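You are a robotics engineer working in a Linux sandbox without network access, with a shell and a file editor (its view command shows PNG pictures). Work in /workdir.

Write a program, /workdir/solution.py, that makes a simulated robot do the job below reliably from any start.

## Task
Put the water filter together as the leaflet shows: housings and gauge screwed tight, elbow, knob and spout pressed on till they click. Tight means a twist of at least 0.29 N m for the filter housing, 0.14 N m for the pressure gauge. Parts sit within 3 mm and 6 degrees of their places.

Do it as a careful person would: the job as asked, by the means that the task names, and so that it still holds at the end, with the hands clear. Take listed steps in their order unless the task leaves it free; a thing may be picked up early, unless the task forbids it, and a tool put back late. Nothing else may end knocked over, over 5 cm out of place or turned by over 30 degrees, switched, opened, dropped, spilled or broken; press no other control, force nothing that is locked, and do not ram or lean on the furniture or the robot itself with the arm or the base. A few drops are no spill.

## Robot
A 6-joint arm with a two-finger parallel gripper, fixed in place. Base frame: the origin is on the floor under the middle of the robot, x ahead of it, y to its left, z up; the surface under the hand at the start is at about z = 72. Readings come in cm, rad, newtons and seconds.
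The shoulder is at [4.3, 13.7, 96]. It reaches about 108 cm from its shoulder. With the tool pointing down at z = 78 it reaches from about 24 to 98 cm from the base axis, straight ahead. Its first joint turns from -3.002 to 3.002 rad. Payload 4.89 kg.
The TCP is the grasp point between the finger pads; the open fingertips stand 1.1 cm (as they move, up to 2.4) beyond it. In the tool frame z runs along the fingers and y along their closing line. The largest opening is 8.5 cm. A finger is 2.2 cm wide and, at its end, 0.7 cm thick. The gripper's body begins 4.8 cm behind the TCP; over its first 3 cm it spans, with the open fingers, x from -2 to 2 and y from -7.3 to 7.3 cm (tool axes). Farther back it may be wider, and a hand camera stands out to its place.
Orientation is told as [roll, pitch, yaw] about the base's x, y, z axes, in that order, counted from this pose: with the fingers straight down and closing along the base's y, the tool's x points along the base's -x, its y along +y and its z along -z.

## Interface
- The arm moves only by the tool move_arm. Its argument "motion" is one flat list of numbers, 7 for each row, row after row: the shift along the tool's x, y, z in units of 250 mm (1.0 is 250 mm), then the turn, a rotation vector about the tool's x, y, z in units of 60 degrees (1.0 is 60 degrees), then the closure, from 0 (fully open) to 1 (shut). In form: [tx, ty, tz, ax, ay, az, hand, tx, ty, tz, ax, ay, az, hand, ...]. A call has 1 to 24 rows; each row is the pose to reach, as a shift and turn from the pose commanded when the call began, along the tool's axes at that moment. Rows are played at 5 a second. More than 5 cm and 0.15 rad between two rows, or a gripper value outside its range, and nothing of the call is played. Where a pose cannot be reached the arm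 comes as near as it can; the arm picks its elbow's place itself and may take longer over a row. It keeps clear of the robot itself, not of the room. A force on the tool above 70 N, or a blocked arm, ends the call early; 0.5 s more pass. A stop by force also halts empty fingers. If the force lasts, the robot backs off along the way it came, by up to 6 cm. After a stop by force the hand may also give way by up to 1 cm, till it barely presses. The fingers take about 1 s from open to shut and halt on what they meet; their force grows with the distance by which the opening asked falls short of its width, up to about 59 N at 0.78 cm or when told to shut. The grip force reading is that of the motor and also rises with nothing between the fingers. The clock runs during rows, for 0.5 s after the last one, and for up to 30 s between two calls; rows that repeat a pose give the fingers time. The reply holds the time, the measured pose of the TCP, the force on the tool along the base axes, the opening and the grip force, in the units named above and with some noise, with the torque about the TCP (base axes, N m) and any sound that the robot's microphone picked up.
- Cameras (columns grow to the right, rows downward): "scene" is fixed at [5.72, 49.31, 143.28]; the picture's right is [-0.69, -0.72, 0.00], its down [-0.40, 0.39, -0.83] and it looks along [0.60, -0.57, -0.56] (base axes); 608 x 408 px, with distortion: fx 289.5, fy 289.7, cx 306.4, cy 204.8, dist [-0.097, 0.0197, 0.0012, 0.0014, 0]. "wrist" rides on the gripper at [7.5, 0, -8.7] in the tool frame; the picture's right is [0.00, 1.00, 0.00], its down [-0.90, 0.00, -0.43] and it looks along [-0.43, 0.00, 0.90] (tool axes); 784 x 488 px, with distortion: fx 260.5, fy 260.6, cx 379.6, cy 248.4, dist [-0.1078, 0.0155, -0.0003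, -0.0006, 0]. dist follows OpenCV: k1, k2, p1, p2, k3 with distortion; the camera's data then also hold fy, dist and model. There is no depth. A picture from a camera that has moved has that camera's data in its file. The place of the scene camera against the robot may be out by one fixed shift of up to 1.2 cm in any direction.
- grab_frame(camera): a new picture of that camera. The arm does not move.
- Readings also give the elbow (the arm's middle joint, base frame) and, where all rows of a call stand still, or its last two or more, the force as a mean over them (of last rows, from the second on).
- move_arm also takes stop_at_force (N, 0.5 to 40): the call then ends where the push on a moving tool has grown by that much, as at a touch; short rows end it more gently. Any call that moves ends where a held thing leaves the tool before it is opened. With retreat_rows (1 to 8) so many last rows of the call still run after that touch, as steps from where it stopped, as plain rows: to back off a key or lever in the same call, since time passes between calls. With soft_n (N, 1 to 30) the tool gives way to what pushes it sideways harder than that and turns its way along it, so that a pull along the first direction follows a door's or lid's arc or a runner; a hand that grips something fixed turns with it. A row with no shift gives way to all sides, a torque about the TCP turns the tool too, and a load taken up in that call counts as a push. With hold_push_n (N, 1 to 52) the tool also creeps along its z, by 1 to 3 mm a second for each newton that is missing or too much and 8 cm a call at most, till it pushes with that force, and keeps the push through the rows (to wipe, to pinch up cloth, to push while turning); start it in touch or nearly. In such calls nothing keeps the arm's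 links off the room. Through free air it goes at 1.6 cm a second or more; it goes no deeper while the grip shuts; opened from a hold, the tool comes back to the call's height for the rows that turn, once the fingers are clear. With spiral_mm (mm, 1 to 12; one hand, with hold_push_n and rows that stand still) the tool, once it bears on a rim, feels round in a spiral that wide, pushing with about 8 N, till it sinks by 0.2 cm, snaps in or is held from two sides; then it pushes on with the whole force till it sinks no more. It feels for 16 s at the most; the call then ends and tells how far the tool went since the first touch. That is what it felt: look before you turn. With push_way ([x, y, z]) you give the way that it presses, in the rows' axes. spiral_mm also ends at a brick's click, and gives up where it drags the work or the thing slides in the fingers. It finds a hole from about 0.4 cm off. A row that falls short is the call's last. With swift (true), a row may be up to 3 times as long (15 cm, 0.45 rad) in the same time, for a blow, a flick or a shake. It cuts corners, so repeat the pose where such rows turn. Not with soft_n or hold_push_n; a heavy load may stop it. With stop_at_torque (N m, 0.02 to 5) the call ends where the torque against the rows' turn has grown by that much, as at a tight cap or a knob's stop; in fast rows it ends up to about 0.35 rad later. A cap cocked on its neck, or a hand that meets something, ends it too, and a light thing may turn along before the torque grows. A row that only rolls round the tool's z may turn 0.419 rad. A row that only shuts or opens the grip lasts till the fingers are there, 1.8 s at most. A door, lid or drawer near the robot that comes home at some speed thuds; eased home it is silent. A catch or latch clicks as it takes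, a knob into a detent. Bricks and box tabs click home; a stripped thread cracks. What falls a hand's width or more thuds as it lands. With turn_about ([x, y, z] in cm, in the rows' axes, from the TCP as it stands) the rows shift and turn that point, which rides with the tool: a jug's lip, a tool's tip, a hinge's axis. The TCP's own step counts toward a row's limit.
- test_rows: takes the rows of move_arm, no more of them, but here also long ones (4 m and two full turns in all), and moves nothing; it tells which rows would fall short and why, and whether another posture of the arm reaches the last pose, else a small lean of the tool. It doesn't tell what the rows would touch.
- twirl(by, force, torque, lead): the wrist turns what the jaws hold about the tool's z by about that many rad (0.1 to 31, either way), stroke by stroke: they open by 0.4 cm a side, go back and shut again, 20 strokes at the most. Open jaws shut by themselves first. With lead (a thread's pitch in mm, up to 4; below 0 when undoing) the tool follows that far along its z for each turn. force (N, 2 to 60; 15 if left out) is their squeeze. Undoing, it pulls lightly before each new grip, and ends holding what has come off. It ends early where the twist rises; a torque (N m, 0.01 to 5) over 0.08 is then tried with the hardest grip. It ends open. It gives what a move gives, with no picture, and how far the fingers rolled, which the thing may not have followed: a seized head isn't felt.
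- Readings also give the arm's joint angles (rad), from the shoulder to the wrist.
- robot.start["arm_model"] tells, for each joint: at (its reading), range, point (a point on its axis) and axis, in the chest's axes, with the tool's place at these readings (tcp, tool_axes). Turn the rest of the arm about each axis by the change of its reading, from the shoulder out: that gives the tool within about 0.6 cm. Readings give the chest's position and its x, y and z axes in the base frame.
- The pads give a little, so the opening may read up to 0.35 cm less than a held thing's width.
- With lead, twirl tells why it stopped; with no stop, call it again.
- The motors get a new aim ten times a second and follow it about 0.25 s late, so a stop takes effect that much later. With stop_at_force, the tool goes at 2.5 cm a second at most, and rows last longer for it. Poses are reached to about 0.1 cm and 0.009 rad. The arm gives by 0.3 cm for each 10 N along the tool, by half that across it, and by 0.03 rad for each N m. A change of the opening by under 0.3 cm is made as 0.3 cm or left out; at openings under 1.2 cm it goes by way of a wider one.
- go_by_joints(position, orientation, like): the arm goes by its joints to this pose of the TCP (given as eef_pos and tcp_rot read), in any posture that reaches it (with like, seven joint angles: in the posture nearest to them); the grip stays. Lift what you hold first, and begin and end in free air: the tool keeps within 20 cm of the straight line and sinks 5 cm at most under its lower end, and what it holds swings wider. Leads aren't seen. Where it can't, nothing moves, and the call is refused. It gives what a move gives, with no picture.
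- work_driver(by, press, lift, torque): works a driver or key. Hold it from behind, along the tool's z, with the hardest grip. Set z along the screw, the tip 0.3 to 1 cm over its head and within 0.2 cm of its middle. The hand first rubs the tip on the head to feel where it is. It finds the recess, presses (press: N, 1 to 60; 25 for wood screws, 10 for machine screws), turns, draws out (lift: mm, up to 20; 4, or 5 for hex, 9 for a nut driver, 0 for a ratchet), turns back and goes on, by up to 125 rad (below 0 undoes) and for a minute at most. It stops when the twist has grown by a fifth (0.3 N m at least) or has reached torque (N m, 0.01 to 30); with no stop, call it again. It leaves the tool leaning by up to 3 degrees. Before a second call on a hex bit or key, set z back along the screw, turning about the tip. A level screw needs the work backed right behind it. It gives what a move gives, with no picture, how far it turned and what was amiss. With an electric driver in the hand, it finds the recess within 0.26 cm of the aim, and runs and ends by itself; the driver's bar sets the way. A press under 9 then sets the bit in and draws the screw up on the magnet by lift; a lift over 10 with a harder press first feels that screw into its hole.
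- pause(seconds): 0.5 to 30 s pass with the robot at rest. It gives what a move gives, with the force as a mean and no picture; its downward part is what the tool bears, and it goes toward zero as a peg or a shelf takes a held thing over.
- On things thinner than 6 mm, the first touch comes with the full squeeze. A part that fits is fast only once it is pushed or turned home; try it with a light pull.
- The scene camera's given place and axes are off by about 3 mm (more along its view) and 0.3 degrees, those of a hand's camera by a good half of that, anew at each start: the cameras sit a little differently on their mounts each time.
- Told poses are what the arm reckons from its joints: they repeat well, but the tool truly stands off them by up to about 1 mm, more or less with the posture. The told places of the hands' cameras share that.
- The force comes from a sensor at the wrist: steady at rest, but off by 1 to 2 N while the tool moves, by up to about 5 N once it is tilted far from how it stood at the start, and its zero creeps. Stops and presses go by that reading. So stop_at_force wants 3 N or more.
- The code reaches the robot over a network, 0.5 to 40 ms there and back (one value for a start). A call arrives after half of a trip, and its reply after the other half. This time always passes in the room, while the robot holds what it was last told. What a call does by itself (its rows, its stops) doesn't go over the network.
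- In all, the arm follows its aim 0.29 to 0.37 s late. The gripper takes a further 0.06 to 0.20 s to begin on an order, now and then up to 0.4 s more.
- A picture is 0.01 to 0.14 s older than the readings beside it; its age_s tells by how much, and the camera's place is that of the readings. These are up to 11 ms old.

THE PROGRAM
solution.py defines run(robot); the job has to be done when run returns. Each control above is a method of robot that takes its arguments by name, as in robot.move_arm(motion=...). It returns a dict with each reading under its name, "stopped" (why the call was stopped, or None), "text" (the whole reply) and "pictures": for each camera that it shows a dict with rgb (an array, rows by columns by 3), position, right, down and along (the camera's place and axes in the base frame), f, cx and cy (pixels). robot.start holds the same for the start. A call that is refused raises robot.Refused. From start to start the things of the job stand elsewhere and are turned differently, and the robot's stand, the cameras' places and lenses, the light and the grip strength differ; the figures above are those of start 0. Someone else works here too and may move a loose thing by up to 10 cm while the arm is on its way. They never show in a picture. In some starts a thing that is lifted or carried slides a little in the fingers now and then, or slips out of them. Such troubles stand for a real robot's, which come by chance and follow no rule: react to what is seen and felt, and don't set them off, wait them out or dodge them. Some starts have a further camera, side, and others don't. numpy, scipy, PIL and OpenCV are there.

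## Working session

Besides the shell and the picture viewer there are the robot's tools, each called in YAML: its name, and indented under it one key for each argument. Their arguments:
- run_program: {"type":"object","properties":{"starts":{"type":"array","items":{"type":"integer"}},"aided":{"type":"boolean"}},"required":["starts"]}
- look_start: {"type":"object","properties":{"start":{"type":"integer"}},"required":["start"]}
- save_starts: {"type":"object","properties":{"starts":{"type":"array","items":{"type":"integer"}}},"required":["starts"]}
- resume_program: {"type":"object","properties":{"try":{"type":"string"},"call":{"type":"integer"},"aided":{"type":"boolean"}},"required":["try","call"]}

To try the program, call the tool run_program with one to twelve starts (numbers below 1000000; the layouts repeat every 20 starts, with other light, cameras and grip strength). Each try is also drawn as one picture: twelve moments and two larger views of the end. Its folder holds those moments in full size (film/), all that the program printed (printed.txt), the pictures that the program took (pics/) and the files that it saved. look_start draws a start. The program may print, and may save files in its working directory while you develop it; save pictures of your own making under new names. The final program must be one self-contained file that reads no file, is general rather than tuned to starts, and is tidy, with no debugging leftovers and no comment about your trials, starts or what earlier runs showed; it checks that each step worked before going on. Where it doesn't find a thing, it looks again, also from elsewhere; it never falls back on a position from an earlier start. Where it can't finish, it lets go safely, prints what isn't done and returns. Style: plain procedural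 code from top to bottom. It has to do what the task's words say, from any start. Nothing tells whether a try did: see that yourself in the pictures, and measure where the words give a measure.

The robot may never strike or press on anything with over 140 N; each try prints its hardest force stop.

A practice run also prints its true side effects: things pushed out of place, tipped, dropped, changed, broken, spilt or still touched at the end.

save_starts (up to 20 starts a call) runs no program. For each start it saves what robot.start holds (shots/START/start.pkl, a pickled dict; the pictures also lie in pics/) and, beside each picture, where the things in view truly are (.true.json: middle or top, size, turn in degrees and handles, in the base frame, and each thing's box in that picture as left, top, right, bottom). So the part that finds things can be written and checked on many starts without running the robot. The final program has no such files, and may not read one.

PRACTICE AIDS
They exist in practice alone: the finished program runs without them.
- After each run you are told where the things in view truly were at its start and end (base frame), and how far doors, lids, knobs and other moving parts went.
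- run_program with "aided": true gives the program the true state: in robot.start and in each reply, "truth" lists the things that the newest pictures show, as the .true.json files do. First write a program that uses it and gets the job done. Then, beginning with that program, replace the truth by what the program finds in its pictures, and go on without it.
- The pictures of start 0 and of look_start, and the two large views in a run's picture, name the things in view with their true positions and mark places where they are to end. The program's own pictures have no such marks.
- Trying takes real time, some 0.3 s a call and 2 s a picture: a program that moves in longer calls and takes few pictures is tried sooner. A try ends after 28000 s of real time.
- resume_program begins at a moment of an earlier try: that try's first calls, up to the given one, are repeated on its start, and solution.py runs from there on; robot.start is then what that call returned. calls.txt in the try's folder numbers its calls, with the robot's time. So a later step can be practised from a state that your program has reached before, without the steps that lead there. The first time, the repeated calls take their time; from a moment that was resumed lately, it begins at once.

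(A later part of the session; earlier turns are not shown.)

```bash
cd /workdir && ls && cat build.sh && wc -l src/* && cat src/a_geometry.py
```

```text
L
__pycache__
all_truth.txt
base_geo.py
build.sh
cam.py
data.py
dev.py
fit0.py
harness.py
lib0.py
lib1.py
mount2.npy
off.py
pics
r10.sh
r5.sh
runs
sheet.py
shots
sol.py
solution.py
src
start0
t1.py
t10.py
t11.py
t2.py
t3.py
t4.py
t5.py
t6.py
t7.py
t8.py
t9.py
v
#!/bin/sh
cat /workdir/src/[a-z]_*.py > /workdir/sol.py
  186 src/a_geometry.py
   60 src/b_arm.py
  269 src/c_vision.py
  258 src/d_find.py
  165 src/e_move.py
  119 src/f_look.py
  173 src/g_grasp.py
  210 src/h_fit.py
 1440 total
"""Puts the water filter together. Lengths are in cm, angles in rad, poses are 4 x 4 matrices."""
from functools import lru_cache
from itertools import product
from types import SimpleNamespace

import cv2
import numpy as np
from scipy.ndimage import gaussian_filter1d, map_coordinates
from scipy.spatial.transform import Rotation

# ---------------------------------------------------------------- geometry

X, Y, Z = np.eye(3)
DEG = np.pi / 180


def shift(x=0.0, y=0.0, z=0.0):
    pose = np.eye(4)
    pose[:3, 3] = x, y, z
    return pose


def turn(vector):
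    pose = np.eye(4)
    pose[:3, :3] = Rotation.from_rotvec(vector).as_matrix()
    return pose


def about(point, vector):
    return shift(*point) @ turn(vector) @ shift(*-np.asarray(point))


def apply(pose, points):
    return np.asarray(points) @ pose[:3, :3].T + pose[:3, 3]


def unit(vectors):
    return vectors / np.maximum(np.linalg.norm(vectors, axis=-1, keepdims=True), 1e-9)


def wrap(angle):
    return (angle + np.pi) % (2 * np.pi) - np.pi


def ramp(value, low, high):
    return np.clip((value - low) / (high - low), 0, 1)


def heading(pose):
    return np.arctan2(pose[1, 0], pose[0, 0])


def grid(*axes):
    return np.stack(np.meshgrid(*axes, indexing="ij"), -1).astype(float)


def circle(count):
    angles = np.arange(count) * 2 * np.pi / count
    return np.c_[np.cos(angles), np.sin(angles), np.zeros(count)]


# A solid is a pose and half sizes: (radius, half length) for a rod, three of them for a block.

def rod(start, end, radius):
    start, end = np.array(start, float), np.array(end, float)
    pose = shift(*(start + end) / 2)
    pose[:3, :3] = Rotation.align_vectors([unit(end - start)], [Z])[0].as_matrix()
    return pose, np.array([radius, np.linalg.norm(end - start) / 2])


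def post(radius, foot, top, x=0.0, y=0.0):
    return rod((x, y, foot), (x, y, top), radius)


def block(low, high):
    low, high = np.array(low, float), np.array(high, float)
    return shift(*(low + high) / 2), (high - low) / 2


def tube(points, radius):
    return [rod(a, b, radius) for a, b in zip(points, points[1:])]


def placed(pose, solids):
    return [(pose @ own, half) for own, half in solids]


def distance(points, solids, limit=12.0):
    """Signed distance from each point to the nearest solid, up to the limit."""
    nearest = np.full(points.shape[:-1], limit)
    low, high = points.reshape(-1, 3).min(0), points.reshape(-1, 3).max(0)
    for pose, half in solids:
        if np.linalg.norm(pose[:3, 3] - pose[:3, 3].clip(low, high)) > np.linalg.norm(half) + limit:
            continue
        x, y, z = np.moveaxis(abs((points - pose[:3, 3]) @ pose[:3, :3]), -1, 0)
        over = [np.hypot(x, y) - half[0]] if len(half) == 2 else [x - half[0], y - half[1]]
        over.append(z - half[-1])
        outside = np.sqrt(sum(np.maximum(gap, 0) ** 2 for gap in over))
        nearest = np.minimum(nearest, outside + np.minimum(np.maximum.reduce(over), 0))
    return nearest


def corners(solid, count=16):
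    pose, half = solid
    if len(half) == 3:
        return apply(pose, np.array(list(product((-1, 0, 1), repeat=3))) * half)
    return apply(pose, np.vstack([circle(count) * half[0] + end * half[1] * Z for end in (-1, 0, 1)]))


def outline_points(solids):
    return np.vstack([corners(solid) for solid in solids])


# ---------------------------------------------------------------- the things

TABLE = 72.0
TABLE_WIDTH, TABLE_DEPTH = 96.3, 79.0
LEAFLET_WIDTH, LEAFLET_DEPTH, LEAFLET_HEIGHT, LEAFLET_LEAN = 42.0, 19.3, 26.5, 15.0

# The base and the trays are described with x to the back, y to the left and true heights.
NECKS = [(2.7, 8.8), (2.7, 0.0), (2.7, -8.8)]
PORTS = {"elbow": (-4.5, 11.2), "gauge": (-4.5, 4.4), "knob": (-4.5, -4.4), "spout": (-4.5, -11.2)}
BASE_TOP, NECK_TOP, SPIGOT_TOP, FLANGE_TOP, STUD_TOP = 75.5, 77.0, 78.8, 75.8, 76.9
BASE_BODY = [block((-7, -14, TABLE), (7, 14, BASE_TOP))]
BASE_STUDS = [post(0.5, BASE_TOP, STUD_TOP, *port) for port in PORTS.values()]
BASE_NECKS = [post(radius, BASE_TOP, top, *neck) for neck in NECKS
              for radius, top in ((2.25, NECK_TOP), (0.6, SPIGOT_TOP))]
BASE_MARKS = ([post(1.09, BASE_TOP - 0.02, BASE_TOP + 0.05, *port) for port in PORTS.values()]
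              + [post(0.278, SPIGOT_TOP, SPIGOT_TOP + 0.02, *neck) for neck in NECKS])
TRAY = [block((-15, -11.5, TABLE), (15, 11.5, 72.6))]
TRAY += [block((x - 0.4, -11.5, TABLE), (x + 0.4, 11.5, 73.5)) for x in (-14.6, 14.6)]
TRAY += [block((-15, y - 0.4, TABLE), (15, y + 0.4, 73.5)) for y in (-11.1, 11.1)]
TRAY_PEGS = [post(0.5, TABLE, 73.9, x, y) for x, y in ((-1.3, 5.4), (-1.3, -7.6), (-8.3, 5.4))]

# A part has its origin in the middle of its mouth, z along its axis and x toward its outlet.
HOOK = [np.array([2.75 - 2.75 * np.cos(a), 0, 10.5 + 2.75 * np.sin(a)]) for a in np.linspace(0, np.pi, 9)]
RING = [point * 2.65 + 0.25 * Z for point in circle(16)]
CARTRIDGES = ["sediment", "carbon", "softener"]
SHAPES = {
    "seal": tube(RING + RING[:1], 0.25),
    "housing": [post(2.8, 0, 12.9)],
    "gauge": [post(2.0, 1.4, 3.4), post(0.85, 0, 1.4)],
    "knob": [post(1.5, 0, 2.2)],
    "elbow": [post(1.0, 0, 3.2), rod((0, 0, 2.4), (2.0, 0, 2.4), 0.75)],
    "spout": [post(1.1, 0, 2.6)] + tube([2.6 * Z] + HOOK + [HOOK[-1] - 0.8 * Z], 0.5),
    **{kind: [post(1.95, 0, 10.5)] for kind in CARTRIDGES},
}


def step_of(kind, place, height, yaw=0.0):
    return SimpleNamespace(kind=kind, place=place, home=shift(*place, height) @ turn(yaw * Z))


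# The leaflet's steps in their order, each with the pose on the base where the part ends.
STEPS = [step_of("seal", neck, BASE_TOP) for neck in NECKS]
STEPS += [step_of(kind, neck, 77.05) for kind, neck in zip(CARTRIDGES, NECKS)]
STEPS += [step_of("housing", neck, 76.0) for neck in NECKS]
STEPS += [step_of(kind, PORTS[kind], FLANGE_TOP, yaw)
          for kind, yaw in (("gauge", 0), ("knob", 0), ("elbow", np.pi / 2), ("spout", np.pi))]

# What the program knows of the arm and of the room at this moment.
arm = SimpleNamespace()
world = SimpleNamespace()


def solids_of(parts):
    return [solid for part in parts for solid in placed(part.pose, SHAPES[part.kind])]


def middle(kind):
    points = outline_points(SHAPES[kind])
    return (points.min(0) + points.max(0)) / 2


def centre(part):
    return apply(part.pose, middle(part.kind))


def base_solids():
    return placed(world.base, BASE_BODY + BASE_NECKS + BASE_STUDS)


def fitted():
    return [SimpleNamespace(kind=step.kind, pose=world.base @ step.home) for step in world.done]
```

```bash
cd /workdir && cat src/b_arm.py src/c_vision.py
```

```text
# ---------------------------------------------------------------- the arm's shape and reach

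SHOULDER = np.array([6.0, 0.0, 96.0])
UPPER_ARM, FOREARM, SIDE_OFFSET, WRIST_LINK, WRIST_TO_TCP = 42.5, 39.2, 13.3, 10.0, 24.2
ROLL_LIMIT = 2.98
FULL_OPENING = 8.5
DOWN = np.diag([-1.0, 1.0, -1.0, 1.0])


def tip_depth(opening):
    """How far the fingertips stand beyond the TCP."""
    return 1.1 + 5.7 * (np.sqrt(1 - ((opening / 2 - 0.5) / 5.7) ** 2) - 0.755)


@lru_cache(maxsize=None)
def hand_spheres(opening):
    """Rows of x, y, z and radius in the tool frame: fingers first, then the body and the camera."""
    tip, inner = tip_depth(opening), opening / 2
    finger = [(x, inner + y, tip, 0) for x in (-1.1, 0, 1.1) for y in (0, 0.7)]
    for back, radius in ((0.4, 0.38), (0.95, 0.45), (1.55, 0.54), (2.25, 0.63), (3.0, 0.7)):
        finger += [(x * (1.1 - radius), inner + radius, tip - back, radius) for x in (-1, 0, 1)]
    joint = np.array([inner + 2.3, tip - 4.9])
    knuckle = np.array([5.45 + 0.15 * opening, -6.75 - 0.38 * opening])
    for y, z in [(inner + 1.2, tip - 4.0), *np.linspace(joint, knuckle, 4)]:
        finger += [(x, y, z, 0.9) for x in (-0.45, 0.45)]
    for y, z in np.linspace((inner + 0.9, tip - 5.2), (1.3, -8.0), 3):
        finger += [(x, y, z, 1.0) for x in (-1, 1)]
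    body = [(0, y, z, 2.0) for y in (-1.8, 0, 1.8) for z in (-6.8, -9.2)]
    body += [(x, y, -11.3, 1.0) for x, y, _ in circle(12) * 2.75]
    body += [(0, 0, z, 4.0) for z in (-14.5, -17.5, -21.0, -24.2)]
    body += [(x, y, z, 0.7) for x in (6.8, 9.3) for y in (-0.7, 0.7) for z in (-8.8, -11.1)]
    body += [(8.0, 0, -10.0, 1.6), (5.0, 0, -12.0, 1.3), (-4.4, 0, -9.5, 1.3), (-4.4, 0, -11.7, 1.3)]
    body += [(-5.25, y, z, 0.5) for y in (-0.85, 0.85) for z in (-8.65, -10.6, -12.55)]
    return np.array(finger + [(x, -y, z, r) for x, y, z, r in finger] + body, float)


def posture(poses):
    """Inverse kinematics of the elbow-up posture: reachability, joint angles and spheres on the arm."""
    wrist = poses[:, :3, 3] - WRIST_TO_TCP * poses[:, :3, 2] - SHOULDER
    span = np.maximum(np.hypot(wrist[:, 0], wrist[:, 1]), SIDE_OFFSET + 1)
    pan = np.arctan2(wrist[:, 1], wrist[:, 0]) - np.arcsin(SIDE_OFFSET / span)
    ahead, left = np.c_[np.cos(pan), np.sin(pan), 0 * pan], np.c_[-np.sin(pan), np.cos(pan), 0 * pan]
    local = np.stack([ahead, left, 0 * ahead + Z], 1) @ (poses @ DOWN)[:, :3, :3]
    pitch, roll = np.arctan2(local[:, 0, 2], local[:, 2, 2]), -np.arctan2(local[:, 1, 0], local[:, 1, 1])
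    out = np.sqrt(span ** 2 - SIDE_OFFSET ** 2) - WRIST_LINK * np.cos(pitch)
    rise = wrist[:, 2] + WRIST_LINK * np.sin(pitch)
    bend = np.arccos(np.clip((out ** 2 + rise ** 2 - UPPER_ARM ** 2 - FOREARM ** 2) / (2 * UPPER_ARM * FOREARM), -1, 1))
    lift = np.arctan2(out, rise) - np.arctan2(FOREARM * np.sin(bend), UPPER_ARM + FOREARM * np.cos(bend))
    reachable = (bend > 0.3) & (out > 24) & (abs(roll) < ROLL_LIMIT)
    elbow = SHOULDER + UPPER_ARM * (np.sin(lift)[:, None] * ahead + np.cos(lift)[:, None] * Z)
    joint = SHOULDER + out[:, None] * ahead + rise[:, None] * Z
    links = [elbow + (joint - elbow) * share for share in (0, 0.4, 0.6, 0.8)]
    links += [joint + side * left for side in (-2.0, 2.0, 7.5, SIDE_OFFSET)]
    links.append((joint + SIDE_OFFSET * left + wrist + SHOULDER) / 2)
    return SimpleNamespace(reachable=reachable, pan=pan, bend=bend, roll=roll, links=np.stack(links, 1))


LINK_RADII = np.array([7.0, 4.5, 4.5, 4.5, 4.5, 4.5, 4.5, 4.8, 4.5])


# ---------------------------------------------------------------- pictures

def told_pose(camera):
    pose = shift(*camera["position"])
    pose[:3, :3] = Rotation.from_matrix(np.transpose([camera["right"], camera["down"], camera["along"]])).as_matrix()
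    return pose


def make_view(camera, tool, opening):
    rgb = cv2.GaussianBlur(np.asarray(camera["rgb"], np.float32), (0, 0), 0.6)
    lens = np.array([[camera["f"], 0, camera["cx"]], [0, camera["fy"], camera["cy"]], [0, 0, 1]])
    view = SimpleNamespace(told=told_pose(camera), tool=tool, rgb=rgb, lens=lens, dist=np.array(camera["dist"]), maps={})
    rows, columns = rgb.shape[:2]
    pixels = grid(np.arange(1.5, rows, 4), np.arange(1.5, columns, 4))[..., ::-1]
    flat = cv2.undistortPointsIter(pixels.reshape(-1, 1, 2), lens, view.dist, None, None, (3, 30, 1e-6))[:, 0]
    rays = unit(np.c_[flat, np.ones(len(flat))])
    spheres = hand_spheres(round(opening, 1))
    spheres = spheres[(spheres[:, 0] < 3) & (spheres[:, 2] > -11)]
    places = apply(np.linalg.inv(camera_pose(view)) @ tool, spheres[:, :3])
    along = rays @ places.T
    margin = np.where(spheres[:, 3] > 0.8, 0.55, 0.25)
    covered = ((along > 0) & ((places ** 2).sum(1) - along ** 2 < (spheres[:, 3] + margin) ** 2)).any(1)
    view.hand = cv2.resize(covered.reshape(pixels.shape[:2]).astype(np.uint8), (columns, rows))
    view.hand[:3] = view.hand[-3:] = view.hand[:, :3] = view.hand[:, -3:] = 1
    return view


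def camera_pose(view):
    return view.told @ world.mount


def pixels_of(view, local):
    """Pixels of points given in the camera's frame; far outside the picture for those out of its field."""
    depth = np.maximum(local[..., 2], 1e-3)
    x, y = local[..., 0] / depth, local[..., 1] / depth
    k1, k2, p1, p2, k3 = view.dist
    square = x * x + y * y
    scale = 1 + square * (k1 + square * (k2 + square * k3))
    bent = np.stack([x * scale + 2 * p1 * x * y + p2 * (square + 2 * x * x),
                     y * scale + p1 * (square + 2 * y * y) + 2 * p2 * x * y], -1)
    bent = np.where(square[..., None] < 5, bent, 2 * unit(np.stack([x, y], -1)))
    return bent * np.diag(view.lens)[:2] + view.lens[:2, 2]


def project(view, points):
    return pixels_of(view, apply(np.linalg.inv(camera_pose(view)), points))


def sample(image, pixels, outside=0.0):
    return map_coordinates(image, [pixels[..., 1], pixels[..., 0]], output=np.float32, order=1, cval=outside)


def seen_values(view, image, points):
    pixels = project(view, points)
    return sample(image, pixels)[sample(view.hand, pixels, 1) == 0]


def raw_tones(view):
    """Log brightness, redness and blueness of each pixel."""
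    red, green, blue = np.moveaxis(np.log(view.rgb + 8), -1, 0)
    return (red + green + blue) / 3, red - green, blue - green


def learn_colour_cast(views):
    """The bare front of the table serves as the grey card."""
    points = grid(np.arange(37, 50), np.arange(-30, 30), [TABLE])
    world.cast = [np.median(np.concatenate([seen_values(view, raw_tones(view)[i], points) for view in views]))
                  for i in (1, 2)]


def tones(view):
    """The raw tones against those of the table."""
    if "tones" not in view.maps:
        light, red, blue = raw_tones(view)
        level = np.percentile(seen_values(view, light, grid(np.arange(35, 100), np.arange(-45, 45), [TABLE])), 45)
        view.maps["tones"] = [light - level] + [cv2.GaussianBlur(tone - cast, (0, 0), 0.8)
                                                for tone, cast in zip((red, blue), world.cast)]
        view.maps["colours"] = np.moveaxis((view.rgb + 8) / np.exp(level + np.insert(world.cast, 1, 0)), -1, 0)
    return view.maps["tones"]


def colours(view):
    """Red, green and blue, scaled so that the table is about 1 in each."""
    tones(view)
    return view.maps["colours"]


def surroundings(light, size=31):
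    small = cv2.resize(np.clip(128 + 80 * light, 0, 255).astype(np.uint8), None, fx=0.25, fy=0.25)
    return (cv2.resize(cv2.medianBlur(small, size), light.shape[::-1]).astype(np.float32) - 128) / 80


def likeness(view, kind):
    """How much each pixel looks like a thing of that kind, from 0 to 1."""
    if kind not in view.maps:
        light, red, blue = tones(view)
        plain = 1 - ramp(np.hypot(red, blue), 0.2, 0.35)
        dark = ramp(-light, 0.4, 0.85) * plain
        white = ramp(light - surroundings(light), 0.0, 0.25) * ramp(blue - red, -0.12, -0.04) * ramp(red, -0.1, -0.05)
        if kind == "knob":
            image = ramp(red + 0.7 * blue, 0.25, 0.6)
        elif kind in ("softener", "brass"):
            image = ramp(-blue - 0.5 * red, 0.25, 0.55)
        elif kind == "elbow":
            image = ramp(blue - red, 0.35, 0.75)
        elif kind == "housing":
            image = ramp(-red, 0.015, 0.085) * (1 - ramp(blue - red, 0.45, 0.7))
        elif kind == "tray":
            image = ramp(red - blue + 0.2 * light, -0.05, 0.2) * plain
        elif kind in ("seal", "carbon", "dark"):
            image = dark
        elif kind in ("sediment", "white"):
            image = white
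        elif kind == "gauge":
            image = np.maximum(dark, white)
        elif kind == "spout":
            sheen = light + 3.5 * blue
            image = ramp(sheen - surroundings(sheen, 9), -0.03, 0.22)
        else:
            smooth = cv2.GaussianBlur(light, (0, 0), 0.7)
            slope = np.hypot(*np.gradient(smooth))
            image = ramp(cv2.GaussianBlur(slope, (0, 0), 1.2), 0.008, 0.05)
        view.maps[kind] = image.astype(np.float32)
    return view.maps[kind]


def blind_mask(view, solids, margin=2):
    """Pixels that show the hand or one of these solids."""
    mask = np.zeros_like(view.hand)
    for solid in solids:
        cv2.fillConvexPoly(mask, cv2.convexHull(project(view, corners(solid)).round().astype(np.int32)), 1)
    return cv2.dilate(mask, np.ones((2 * margin + 1,) * 2, np.uint8)) | view.hand


def fuse(views, images, masks, points, doubt=0.3):
    """Mean of what the views show at these points in space, and how many views see each of them."""
    total = count = 0
    for view, image, mask in zip(views, images, masks):
        pixels = project(view, points).astype(np.float32)
        free = 1.0 - cv2.remap(mask, pixels, None, cv2.INTER_NEAREST, borderValue=1)
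        total = total + free * cv2.remap(image, pixels, None, cv2.INTER_LINEAR)
        count = count + free
    return (total / (count + doubt)).astype(np.float32), count


# ---------------------------------------------------------------- fitting shapes to edges

def silhouette(solids, eye):
    """Points on the outlines of rods as seen from the eye: places, tangents and the middles of their rods."""
    found = []
    for pose, (radius, half) in solids:
        x, y, z = apply(np.linalg.inv(pose), eye)
        if radius < 0.55 and half > 0.1:
            rims = np.zeros((0, 3))
        else:
            rims = circle(int(12 + 10 * radius))
        for end in (-1, 1):
            edge = rims[(rims @ (x, y, 0) > radius) != (end * z > half)]
            found.append((pose, edge * radius + end * half * Z, np.cross(Z, edge)))
        if np.hypot(x, y) > radius:
            count = int(half / 0.25) + 1
            heights = (np.arange(count) + 0.5) * 2 * half / count - half
            for angle in np.arctan2(y, x) + np.array([-1, 1]) * np.arccos(radius / np.hypot(x, y)):
                side = radius * np.array([np.cos(angle), np.sin(angle), 0])
                found.append((pose, side + heights[:, None] * Z, np.tile(Z, (count, 1))))
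    return (np.vstack([apply(pose, points) for pose, points, _ in found]),
            np.vstack([tangents @ pose[:3, :3].T for pose, _, tangents in found]),
            np.vstack([np.tile(pose[:3, 3], (len(points), 1)) for pose, points, _ in found]))


def outer_edge(view, solids, mask):
    """The stretches of the solids' outline that stand against the background: places, pixels and normals."""
    points, tangents, middles = silhouette(solids, camera_pose(view)[:3, 3])
    pixels = project(view, points)
    normals = unit(project(view, points + 0.01 * tangents) - pixels)[:, ::-1] * (1, -1)
    normals *= np.sign(((pixels - project(view, middles)) * normals).sum(1))[:, None]
    keep = (sample(mask, pixels, 1) == 0) & (sample(mask, pixels + 2 * normals, 1) == 0)
    if len(solids) > 1:
        own = np.zeros_like(mask)
        for solid in solids:
            hull = cv2.convexHull((project(view, corners(solid)) * 16).astype(np.int32))
            cv2.fillConvexPoly(own, hull, 1, shift=4)
        keep &= sample(own, pixels + 2.5 * normals) < 0.5
    return points[keep], pixels[keep], normals[keep]


def find_edges(view, mix, pixels, normals, reach):
    """Offset in pixels to the best edge within reach along each normal, and its weight.

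    mix weighs red, green and blue into what falls off outward at the edge; None takes any contrast.
    """
    steps, spacing = np.linspace(-reach - 2, reach + 2, 41, retstep=True)
    line = pixels[:, None] + steps[None, :, None] * normals[:, None]
    slopes = np.stack([gaussian_filter1d(sample(colour, line), 0.8 / spacing, order=1) / spacing
                       for colour in colours(view)], -1)
    strength = np.linalg.norm(slopes, axis=-1) if mix is None else -slopes @ mix
    rated = np.sqrt(np.maximum(strength, 0)) * (1 - 0.5 * (steps / reach) ** 2)
    best = np.where(abs(steps) <= reach, rated, -9).argmax(1)
    before, peak, after = (strength[np.arange(len(best)), best + i] for i in (-1, 0, 1))
    between = np.clip(0.5 * (before - after) / np.minimum(before - 2 * peak + after, -1e-6), -2, 2)
    return steps[best] + between * spacing, ramp(peak, 0.012, 0.06)


def faces(view, solid):
    """Whether the solid shows; a thin disc is a mark that shows only from its front."""
    pose, half = solid
    return half[-1] > 0.1 or unit(camera_pose(view)[:3, 3] - pose[:3, 3]) @ pose[:3, 2] > 0.25


def fit_shape(cues, pose, views, masks, spread, reach, axes=np.eye(3), calibrate=False):
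    """Moves the pose till the outlines lie on edges in all views; returns it and the share of them borne out.

    A cue is a list of solids and the colour mix of their edge. spread tells how far the pose may be off:
    three shifts and three turns, in the given axes. With calibrate the camera's seat is corrected as well.
    """
    own_pivot = outline_points(cues[0][0]).mean(0)
    stiffness = 1 / np.r_[spread, [0.5, 0.5, 0.5, 0.005, 0.005, 0.005] if calibrate else [1e-6] * 6] ** 2
    moved, support = np.zeros(12), 0.0
    for share in (1, 1, 0.6, 0.4, 0.2, 0, 0):
        pivot, found = apply(pose, own_pivot), []
        for (view, mask), (solids, mix) in product(zip(views, masks), cues):
            solids = [solid for solid in placed(pose, solids) if faces(view, solid)]
            points, pixels, normals = outer_edge(view, solids, mask) if solids else ([], [], [])
            if len(points) < 5:
                continue
            to_camera = np.linalg.inv(camera_pose(view))
            local = apply(to_camera, points)
            scale = view.lens[0, 0] / np.linalg.norm(local, axis=1).mean()
            span = max(share * reach * scale, 1.5 + 0.05 * scale)
            miss, weight = find_edges(view, mix, pixels, normals, span)
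            pull = np.stack([((pixels_of(view, local + 0.01 * axis) - pixels) * normals).sum(1) * 100
                             for axis in (X, Y, Z)], 1)
            true_pull = pull @ to_camera[:3, :3]
            rows = np.c_[true_pull @ axes, np.cross(points - pivot, true_pull) @ axes, -pull, -np.cross(local, pull)]
            hits = weight * np.exp(-0.5 * (miss / (0.4 + 0.04 * scale)) ** 2)
            found.append((rows / span, miss / span, weight, hits))
        if not found:
            return pose, 0.0
        rows, misses, weights, hits = (np.concatenate(item) for item in zip(*found))
        step = np.zeros(12)
        for width in (1, 0.5, 0.3, 0.3):
            trust = weights / (1 + ((misses - rows @ step) / width) ** 2) * (8 if calibrate else 400 / (len(rows) + 50))
            step = np.linalg.solve((rows.T * trust) @ rows + np.diag(stiffness),
                                   (rows.T * trust) @ misses - stiffness * moved)
        moved += step
        pose = shift(*axes @ step[:3]) @ about(pivot, axes @ step[3:6]) @ pose
        if calibrate:
            world.mount = world.mount @ shift(*step[6:9]) @ turn(step[9:])
        support = hits.sum() / (len(hits) + 10)
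    return pose, support


def agreement(patches, pose, views, masks):
    """How well the solids, painted in their looks one over the other, match the pictures, against what is around."""
    inside, around = [], []
    for view, mask in zip(views, masks):
        labels = np.zeros_like(mask)
        for label, (solids, _) in enumerate(patches, 1):
            for solid in placed(pose, solids):
                if faces(view, solid):
                    hull = cv2.convexHull((project(view, corners(solid)) * 16).astype(np.int32))
                    cv2.fillConvexPoly(labels, hull, label, shift=4)
        band = cv2.dilate(labels, np.ones((9, 9), np.uint8)) & ~cv2.dilate(labels, np.ones((3, 3), np.uint8))
        around.append(likeness(view, patches[0][1])[(band > 0) & (labels == 0) & (mask == 0)])
        inside += [likeness(view, look)[(labels == label) & (mask == 0)] for label, (_, look) in enumerate(patches, 1)]
    inside, around = np.concatenate(inside), np.concatenate(around)
    return inside.sum() / (len(inside) + 30) - around.sum() / (len(around) + 30)
```

```bash
cd /workdir && cat src/d_find.py src/e_move.py
```

```text
# ---------------------------------------------------------------- finding things

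CELL = 0.4
UPRIGHT, FLIPPED, LYING = np.eye(4), turn(np.pi * X), turn(np.pi / 2 * X)
RESTS = {
    "seal": [UPRIGHT],
    "housing": [UPRIGHT, LYING],
    "gauge": [UPRIGHT, turn(55 * DEG * X), LYING, FLIPPED],
    "knob": [UPRIGHT, LYING],
    "elbow": [LYING, LYING.T, UPRIGHT, FLIPPED, turn(65 * DEG * Y)],
    "spout": [LYING, LYING.T],
    **{kind: [UPRIGHT, LYING] for kind in CARTRIDGES},
}
FINDING_ORDER = ["softener", "knob", "elbow", "housing", "carbon", "seal", "sediment", "gauge", "spout"]
KEYED = ("elbow", "spout")
ROUND_AND_STANDING = ["knob", "gauge"] + CARTRIDGES
LIFTS = {"seal": (0.0, 0.6, 1.4, 3.5), "spout": (0.2, 0.9, 3.8)}
SPOUT_PIECES = [slice(0, 1), slice(1, 2), slice(2, 6), slice(6, None)]
DARK, LIGHT = np.array([0, -1.0, 0]), np.array([0, 1.0, 0])
DIAL = [post(1.75, 3.38, 3.4)]
BORES = [post(0.7, 10.48, 10.5), post(0.7, 0.02, 0)]
CUES = {
    "seal": [(SHAPES["seal"], DARK)],
    "housing": [([post(2.7, 0, 12.8)], np.array([-3.5, 2.8, 0.7]))],
    "gauge": [(SHAPES["gauge"][:1], DARK), (DIAL, LIGHT)],
    "knob": [(SHAPES["knob"], np.array([0.3, -1, 0]))],
    "elbow": [(SHAPES["elbow"], np.array([-1.0, 0, 0.3]))],
    "spout": [(SHAPES["spout"], np.array([0.3, -2.2, 2.8]))],
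    "sediment": [(SHAPES["sediment"], None), (BORES, DARK)],
    "carbon": [(SHAPES["carbon"], DARK)],
    "softener": [(SHAPES["softener"], np.array([0.25, 0, -1])), (BORES, DARK)],
}
PATCHES = {kind: [(solids, kind)] for kind, solids in SHAPES.items()}
PATCHES["gauge"] = [(SHAPES["gauge"][:1], "dark"), (DIAL, "white")]


def layer(low, high, height):
    return grid(np.arange(low[0], high[0], CELL), np.arange(low[1], high[1], CELL), [height])[:, :, 0]


def stencil(solids, height, border=1.2):
    """A pattern that answers to the solids' cross-section standing out from what lies around it."""
    reach = (np.ceil((abs(outline_points(solids)[:, :2]).max() + border) / CELL) + 0.01) * CELL
    gap = distance(layer((-reach, -reach), (reach, reach), height), solids)
    inside, around = ramp(-gap, -0.15, 0.15), 1.0 * ((gap > 0.35) & (gap < border))
    return (inside / inside.sum() - around / around.sum()).astype(np.float32)


def respond(image, pattern):
    return cv2.filter2D(image, -1, pattern, borderType=cv2.BORDER_CONSTANT)


def best_cell(scores, points):
    index = np.unravel_index(scores.argmax(), scores.shape)
    return scores[index], points[index].copy()


def find_flat(cues, points):
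    """Score and pose of a large thing that stands about square to the robot; a cue is an image, solids and a height."""
    best = []
    for yaw in np.arange(-14, 15, 2) * DEG:
        scores = sum(respond(image, stencil(placed(turn(yaw * Z), solids), height)) for image, solids, height in cues)
        score, (x, y, _) = best_cell(scores, points)
        best.append((score, shift(x, y) @ turn(yaw * Z)))
    return max(best, key=lambda item: item[0])


def find_base(views):
    points, masks = layer((35, -45), (110, 45), BASE_TOP), [view.hand for view in views]
    image, _ = fuse(views, [np.clip(tones(view)[0], -0.6, 0.6) for view in views], masks, points)
    _, pose = find_flat([(image, BASE_BODY, BASE_TOP), (-0.7 * image, BASE_MARKS[:4], BASE_TOP)], points)
    return fit_base(pose, views, masks, 1.0)


def fit_base(pose, views, masks, reach, calibrate=False):
    studs = placed(pose, BASE_STUDS)
    masks = [mask | blind_mask(view, studs, 1) for view, mask in zip(views, masks)]
    return fit_shape([(BASE_MARKS, DARK)], pose, views, masks, [1, 1, 1e-4, 1e-5, 1e-5, 0.1], reach, calibrate=calibrate)


def contrast(views, inner, outer):
    """Colour steps between pairs of points, taken over the views that see both; the first tone keeps its sign."""
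    total = count = 0
    for view in views:
        a, b = project(view, inner), project(view, outer)
        free = (sample(view.hand, a, 1) == 0) & (sample(view.hand, b, 1) == 0)
        steps = np.stack([sample(tone, a) - sample(tone, b) for tone in tones(view)], -1)
        total = total + (np.clip(steps * (1, 4, 4), -0.5, 0.5) * free[..., None]).sum(-2)
        count = count + free.sum(-1)
    return total / (count[..., None] + 5)


def find_room(views):
    """The table stands in a corner of two walls, and the leaflet leans on the back one."""
    base_x, base_y = world.base[:2, 3]
    lefts = base_y + np.arange(28, 60, 0.25)
    edge = grid(base_x + np.arange(-30, 15), lefts, [TABLE])[:, :, 0].swapaxes(0, 1)
    corner = edge - TABLE_WIDTH * Y
    steps = contrast(views, edge - 0.5 * Y, edge + 0.5 * Y)[:, 0] + contrast(views, corner - 1.5 * Y, corner)[:, 0]
    left = lefts[steps.argmax()]

    slope = np.array([LEAFLET_LEAN, 0, LEAFLET_HEIGHT])
    feet = grid(base_x + np.arange(4, 20, 0.25), base_y + np.arange(-10, 20, 0.25), [TABLE])
    line = feet + np.linspace(0.03, 0.6, 14)[:, None] * slope
    steps = sum(contrast(views, line + side * (LEAFLET_WIDTH / 2 - 0.3) * Y,
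                         line + side * (LEAFLET_WIDTH / 2 + 0.3) * Y)[..., 0] for side in (-1, 1))
    foot, half = best_cell(steps, feet[:, :, 0])[1], LEAFLET_WIDTH / 2
    face = placed(turn(np.arctan2(LEAFLET_LEAN, LEAFLET_HEIGHT) * Y),
                  [block((-0.2, -half, 0), (0.5, half, np.linalg.norm(slope)))])
    world.leaflet = placed(shift(*foot), face + [block((0, -half, 0), (LEAFLET_DEPTH, half, 0.5))])
    back = foot[0] + LEAFLET_DEPTH
    world.low, world.high = np.array([back - TABLE_DEPTH, left - TABLE_WIDTH]), np.array([back, left])


def find_trays(views):
    """One tray lies on each side of the base; the right one has pegs."""
    points = layer(world.low - 3, world.high + 3, TABLE + 1.2)
    masks = [blind_mask(view, world.leaflet + base_solids()) for view in views]
    beige, edges = (fuse(views, [likeness(view, kind) for view in views], masks, points)[0] for kind in ("tray", "edge"))
    world.trays = []
    for side, extras in ((1, []), (-1, TRAY_PEGS)):
        on_side = (side * (points[..., 1] - world.base[1, 3]) > 0) & (points[..., 1] > world.low[1] + 1)
        cues = [(beige * on_side, TRAY[:1], TABLE + 0.3), (2 * edges * on_side, TRAY[1:], TABLE + 1.2)]
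        score, pose = find_flat(cues, points)
        if score > 0.4:
            world.trays.append(placed(pose, TRAY + extras))


def resting(kind, rest, yaw):
    """Pose of a part that rests this way at height zero, with its middle over the origin."""
    pose = turn(yaw * Z) @ rest @ shift(*-middle(kind))
    return shift(z=-outline_points(placed(pose, SHAPES[kind]))[:, 2].min()) @ pose


@lru_cache(maxsize=None)
def stencils(kind, rest_index):
    """For each turn of a resting part: its pose and patterns, each with a height and a look, that must all answer."""
    rest = RESTS[kind][rest_index]
    alike = kind not in KEYED and abs(rest[2, 2]) > 0.9
    full = 2 * np.pi if kind in KEYED + ("gauge",) else np.pi
    found = []
    for yaw in [0.0] if alike else np.arange(0, full, (6 if kind in ("spout", "housing") else 12) * DEG):
        pose = resting(kind, rest, yaw)
        solids = placed(pose, SHAPES[kind])
        top, level = outline_points(solids)[:, 2].max(), solids[0][0][2, 3]
        if kind == "spout":
            pieces = [(solids[cut], 0.5 if top < 8 else solids[cut][0][0][2, 3], kind) for cut in SPOUT_PIECES]
        elif kind == "gauge" and rest_index == 0:
            pieces = [(placed(pose, DIAL), 3.39, "white"), (solids, level, "gauge")]
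        elif kind == "gauge":
            pieces = [(solids[:1], level, "gauge"), (solids[1:], solids[1][0][2, 3], "brass")]
        else:
            pieces = [(solids, height, kind) for height in (top * np.array([0.15, 0.45, 0.75, 0.97]) if top > 8 else [level])]
        found.append((pose, [(round(height, 1), look, stencil(piece, height)) for piece, height, look in pieces]))
    return found


def floor_under(points):
    """Height of the table, of a tray's floor or of the base below each point."""
    level = points * (1, 1, 0) + (TABLE + 0.3) * Z
    on_tray, on_base = (distance(level, solids) < -0.25 for solids in ([tray[0] for tray in world.trays], base_solids()[:1]))
    return np.where(on_base, BASE_TOP, TABLE + 0.6 * on_tray)


def proposals(kind, views, masks, low, high):
    """The likeliest poses of a part of that kind within the bounds, a few for each way it can rest."""
    points = layer(low - 8, high + 8, TABLE)
    floor = floor_under(points)
    within = ((points[..., :2] >= low) & (points[..., :2] <= high)).all(-1) & (distance(points, world.leaflet) > 1)
    slices, found = {}, []
    for rest_index, lift in product(range(len(RESTS[kind])), LIFTS.get(kind, (0.3, 3.5))):
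        allowed = within & ((floor == BASE_TOP) == (lift > 3))
        for pose, patterns in stencils(kind, rest_index) if allowed.any() else []:
            scores = 0
            for height, look, pattern in patterns:
                if (lift + height, look) not in slices:
                    images = [likeness(view, look) for view in views]
                    slices[lift + height, look] = fuse(views, images, masks, points + (lift + height) * Z)[0]
                scores = scores + np.sqrt(np.maximum(respond(slices[lift + height, look], pattern), 0)) / len(patterns)
            scores = scores ** 2 * allowed
            for _ in range(2):
                score, place = best_cell(scores, points)
                scores[np.linalg.norm(points - place, axis=-1) < 4] = 0
                place[2] = TABLE + lift if kind in LIFTS else floor_under(place)
                found.append((score, rest_index, shift(*place) @ pose))
    found.sort(key=lambda item: -item[0])
    kept = []
    for score, rest_index, pose in found:
        rivals = [other for _, index, other in kept if index == rest_index]
        if score > max(0.4 * found[0][0], 0.05) and len(rivals) < 3 and not any(
                abs(pose - other)[:3, :3].max() < 0.5 and abs(pose - other)[:3, 3].max() < 3 for other in rivals):
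            kept.append((score, rest_index, pose))
    return [(score, pose) for score, _, pose in kept]


def hiding(view, targets, solids):
    """Those of the solids that stand between the camera and the target points."""
    eye = camera_pose(view)[:3, 3]
    sight = targets + np.arange(1.5, 25, 0.7)[:, None, None] * unit(eye - targets)
    return [solid for solid in solids if distance(sight, [solid]).min() < 0.2]


def masks_for(part, views, others):
    targets = outline_points(solids_of([part]))
    targets = targets[::len(targets) // 24 + 1]
    return [blind_mask(view, hiding(view, targets, others)) for view in views]


def fit_resting(part, views, others, reach):
    """Fits a part that rests somewhere and rates how well it explains the pictures."""
    masks = masks_for(part, views, others)
    level = abs(part.pose[2, 2]) > 0.99 and part.kind != "spout"
    height, tilt = (0.3, 0.05) if part.kind == "seal" or not level else (0.1, 0.003)
    part.pose, part.support = fit_shape(CUES[part.kind], part.pose, views, masks, [2, 2, height, tilt, tilt, 0.3], reach)
    part.score = agreement(PATCHES[part.kind], part.pose, views, masks)
    return part.support + part.score


def end_tones(part, views, masks):
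    """For a part's mouth and its top, the mean tones seen in the middle of that end."""
    length = outline_points(SHAPES[part.kind])[:, 2].max()
    radius = {"housing": 1.2, "knob": 0.25, "gauge": 1.2}[part.kind]
    found = []
    for height, outward in ((0.0, -1), (length, 1)):
        values = []
        for view, mask in zip(views, masks):
            points = apply(part.pose, circle(12) * radius + height * Z)
            facing = outward * unit(camera_pose(view)[:3, 3] - points[0]) @ part.pose[:3, 2]
            if (abs(facing) if part.kind == "housing" else facing) > 0.25:
                pixels = project(view, points)
                values += list(np.transpose([sample(tone, pixels) for tone in tones(view)])[sample(mask, pixels, 1) == 0])
        found.append(np.median(values, axis=0) if len(values) > 4 else None)
    return found


def borders():
    """The table's open edges and its joints with the walls."""
    (front, right), (back, left) = world.low, world.high
    rim = [(front, right, TABLE), (front, left, TABLE), (back, left, TABLE), (back, right, TABLE)]
    return tube(rim[:3], 3.5) + tube(rim[2:] + rim[:1], 0.7)


def find_part(kind, views, others, low, high, hints=()):
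    """The best part of that kind within the bounds that is none of the others, or None."""
    fixed = world.leaflet + base_solids() + solids_of(others + fitted())
    clutter = borders() if kind == "spout" else []
    masks = [blind_mask(view, fixed, 3) | blind_mask(view, clutter, 1) for view in views]
    best = None
    found = proposals(kind, views, masks, np.maximum(low, world.low + 1), np.minimum(high, world.high - 1))
    for score, pose in found + [(max([0.3] + [score for score, _ in found]), hint) for hint in hints]:
        part = SimpleNamespace(kind=kind, pose=pose, first=score)
        part.merit = fit_resting(part, views, fixed, 1.5 if kind == "housing" else 0.8) + score
        part.merit -= 0.2 * (kind in ROUND_AND_STANDING and part.pose[2, 2] < 0.95)
        if best is None or part.merit > best.merit:
            best = part
    return best


# ---------------------------------------------------------------- moving

ROWS_PER_CALL, ROW_SHIFT, ROW_TURN = 20, 3.5, 0.12
ABOVE_LOOSE_PARTS = 87.0


class Setback(Exception):
    """Something did not work out; the program recovers and tries the step again."""


def tool_pose(place, spin=0.0, lean=np.zeros(3)):
    return shift(*place) @ turn(lean) @ turn(spin * Z) @ DOWN


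def lean_and_spin(pose):
    lean = unit(np.cross(-Z, pose[:3, 2])) * np.arccos(np.clip(-pose[2, 2], -1, 1))
    return lean, heading(turn(-lean) @ pose @ DOWN)


def leg(start, end, step=ROW_SHIFT):
    """Poses on the straight way, with the wrist rolling the way round that its joint allows."""
    (lean, spin), (end_lean, end_spin) = lean_and_spin(start), lean_and_spin(end)
    joints = posture(np.array([start, end]))
    sweep = np.diff(joints.pan - joints.roll)[0]
    sweep += wrap(end_spin - spin - sweep)
    way, tilt = end[:3, 3] - start[:3, 3], end_lean - lean
    count = int(max(np.linalg.norm(way) / step, (np.linalg.norm(tilt) + abs(sweep)) / ROW_TURN)) + 1
    return np.array([tool_pose(start[:3, 3] + share * way, spin + share * sweep, lean + share * tilt)
                     for share in np.arange(1, count + 1) / count])


def note(reply):
    arm.reply = reply
    arm.measured = shift(*reply["eef_pos"]) @ turn(Rotation.from_euler("xyz", reply["tcp_rot"]).as_rotvec()) @ DOWN
    arm.heard += str(reply.get("heard", ""))
    return reply


def holding():
    return arm.reply["gripper_width"] > arm.opening + 0.12


def play(poses, **limits):
    """Sends the poses as rows. Returns whether they ran to their end, or False if one of the limits ended them."""
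    for first in range(0, len(poses), ROWS_PER_CALL):
        chunk = np.array(poses[first:first + ROWS_PER_CALL])
        steps = np.linalg.inv(arm.pose) @ chunk
        rows = np.c_[steps[:, :3, 3] / 25, Rotation.from_matrix(steps[:, :3, :3]).as_rotvec() / (np.pi / 3),
                     np.full(len(steps), 1 - arm.opening / FULL_OPENING)]
        reply = note(arm.robot.move_arm(motion=rows.ravel().tolist(), **limits))
        fell_short = "out of reach" in reply["text"]
        arm.pose = arm.measured if reply["stopped"] or fell_short or "hold_push_n" in limits else chunk[-1]
        if arm.held and not holding():
            arm.held = None
            raise Setback("the part slipped out of the fingers")
        if fell_short or (reply["stopped"] and not limits):
            raise Setback(reply["stopped"] or "a pose was out of reach")
        if reply["stopped"]:
            return False
    return True


def move(goal, step=ROW_SHIFT):
    play(leg(arm.pose, goal, step))


def settle(goal):
    """Goes to a pose in free air and takes out what the arm stands off it."""
    play([*leg(arm.pose, goal), goal])
    if np.linalg.norm(arm.measured[:3, 3] - goal[:3, 3]) > 0.1 or abs(arm.measured - goal)[:3, :3].max() > 0.01:
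        arm.pose = arm.measured
        play([*leg(arm.pose, goal), goal])


def feel(goal, force=4.0, step=0.15):
    """Moves gently toward the goal. Returns whether the tool met something on the way."""
    return not play(leg(arm.pose, goal, step), stop_at_force=force)


def upward_force():
    return arm.reply["contact_force"][2]


def ease_off(zero, rest):
    """Rises till the tool presses down with no more than the given force."""
    if upward_force() - zero > rest + 1.5:
        move(shift(z=0.03 * (upward_force() - zero - rest)) @ arm.pose)


def set_opening(opening):
    if abs(opening - arm.opening) > 0.01:
        arm.opening = opening
        play([arm.pose])


def floors():
    return [block((*world.low, 0), (*world.high, TABLE))] + [tray[0] for tray in world.trays] + base_solids()[:1]


def obstacles(but=None):
    (front, right), (back, left) = world.low, world.high
    walls = [block((front - 50, right - 20, 0), (back + 20, right + 0.7, 200)),
             block((back - 0.3, right, 0), (back + 20, left + 50, 200))]
    parts = [part for part in world.parts if part is not but and part is not arm.held]
    return (walls + world.leaflet + [solid for tray in world.trays for solid in tray[1:]] + base_solids()[1:]
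            + solids_of(parts + [part for part in fitted() if part.kind not in ["seal"]]))


def moving_spheres(opening, part=None):
    """Spheres on the hand and points on the part that it holds, in the tool frame."""
    load = outline_points(placed(part.grip, SHAPES[part.kind])) if part else np.zeros((0, 3))
    load = load[::len(load) // 150 + 1]
    return np.vstack([hand_spheres(round(opening, 1)), np.c_[load, np.zeros(len(load))]])


def places_of(spheres, poses):
    return np.einsum("nij,kj->nki", poses[:, :3, :3], spheres[:, :3]) + poses[:, None, :3, 3]


def clearance(poses, spheres, solids):
    """For each pose the least gap between the arm and the solids; far below zero where it is out of reach."""
    joints = posture(poses)
    gaps = np.c_[distance(places_of(spheres, poses), solids, 7.0) - spheres[:, 3],
                 distance(joints.links, solids) - LINK_RADII - 1]
    return np.where(joints.reachable, gaps.min(1), -9)


def routes(start, goal):
    """Lists of waypoints: first the plain ways over the top, then roundabout ones."""
    yield [goal]
    for height, pull in product((91, 95, 99, 103, 107), (0, 6, 14)):
        yield [shift(*max(height - end[2, 3], 0) * Z - pull * unit((end[:3, 3] - SHOULDER) * (1, 1, 0))) @ end
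               for end in (start, goal)] + [goal]
    chance = np.random.default_rng(0)
    for _ in range(200):
        up, down = (shift(*chance.uniform((-6, -4, 0), (1, 6, 16)) * (chance.random() < 0.5 or Z)) for _ in range(2))
        hub = tool_pose(chance.uniform((50, -15, 96), (75, 25, 112)), chance.uniform(-2, 2))
        yield [up @ start, hub, down @ goal, goal]


def travel(goal):
    """Goes to the goal by the cheapest of the routes that keep clear of all that is known."""
    spheres, solids = moving_spheres(arm.reply["gripper_width"], arm.held), obstacles() + floors()
    least = min(0.8, clearance(np.array([arm.pose, goal]), spheres, solids).min() - 0.15)
    best_cost, best = np.inf, None
    for index, route in enumerate(routes(arm.pose, goal)):
        if best and index > 15:
            break
        poses = np.vstack([[arm.pose]] + [leg(a, b, 1.5) for a, b in zip([arm.pose] + route, route)])
        steps, joints = np.diff(poses[:, :3, 3], axis=0), posture(poses)
        low = (places_of(spheres, poses)[1:, :, 2] - spheres[:, 3]).min(1) < ABOVE_LOOSE_PARTS
        cost = np.linalg.norm(steps, axis=1).sum() + 3 * np.linalg.norm(steps[low, :2], axis=1).sum()
        if cost < best_cost and joints.reachable[1:].all() and abs(np.diff(joints.roll)).max() < 1:
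            gaps = clearance(poses[1:], spheres, solids)
            cost += 6 * np.maximum(2.5 - gaps, 0).sum()
            if cost < best_cost and gaps.min() > max(least, -1):
                best_cost, best = cost, route
    if best is None:
        raise Setback("no clear way was found")
    for waypoint in best[:-1]:
        if abs(waypoint - arm.pose).max() > 0.01:
            move(waypoint)
    settle(goal)
```

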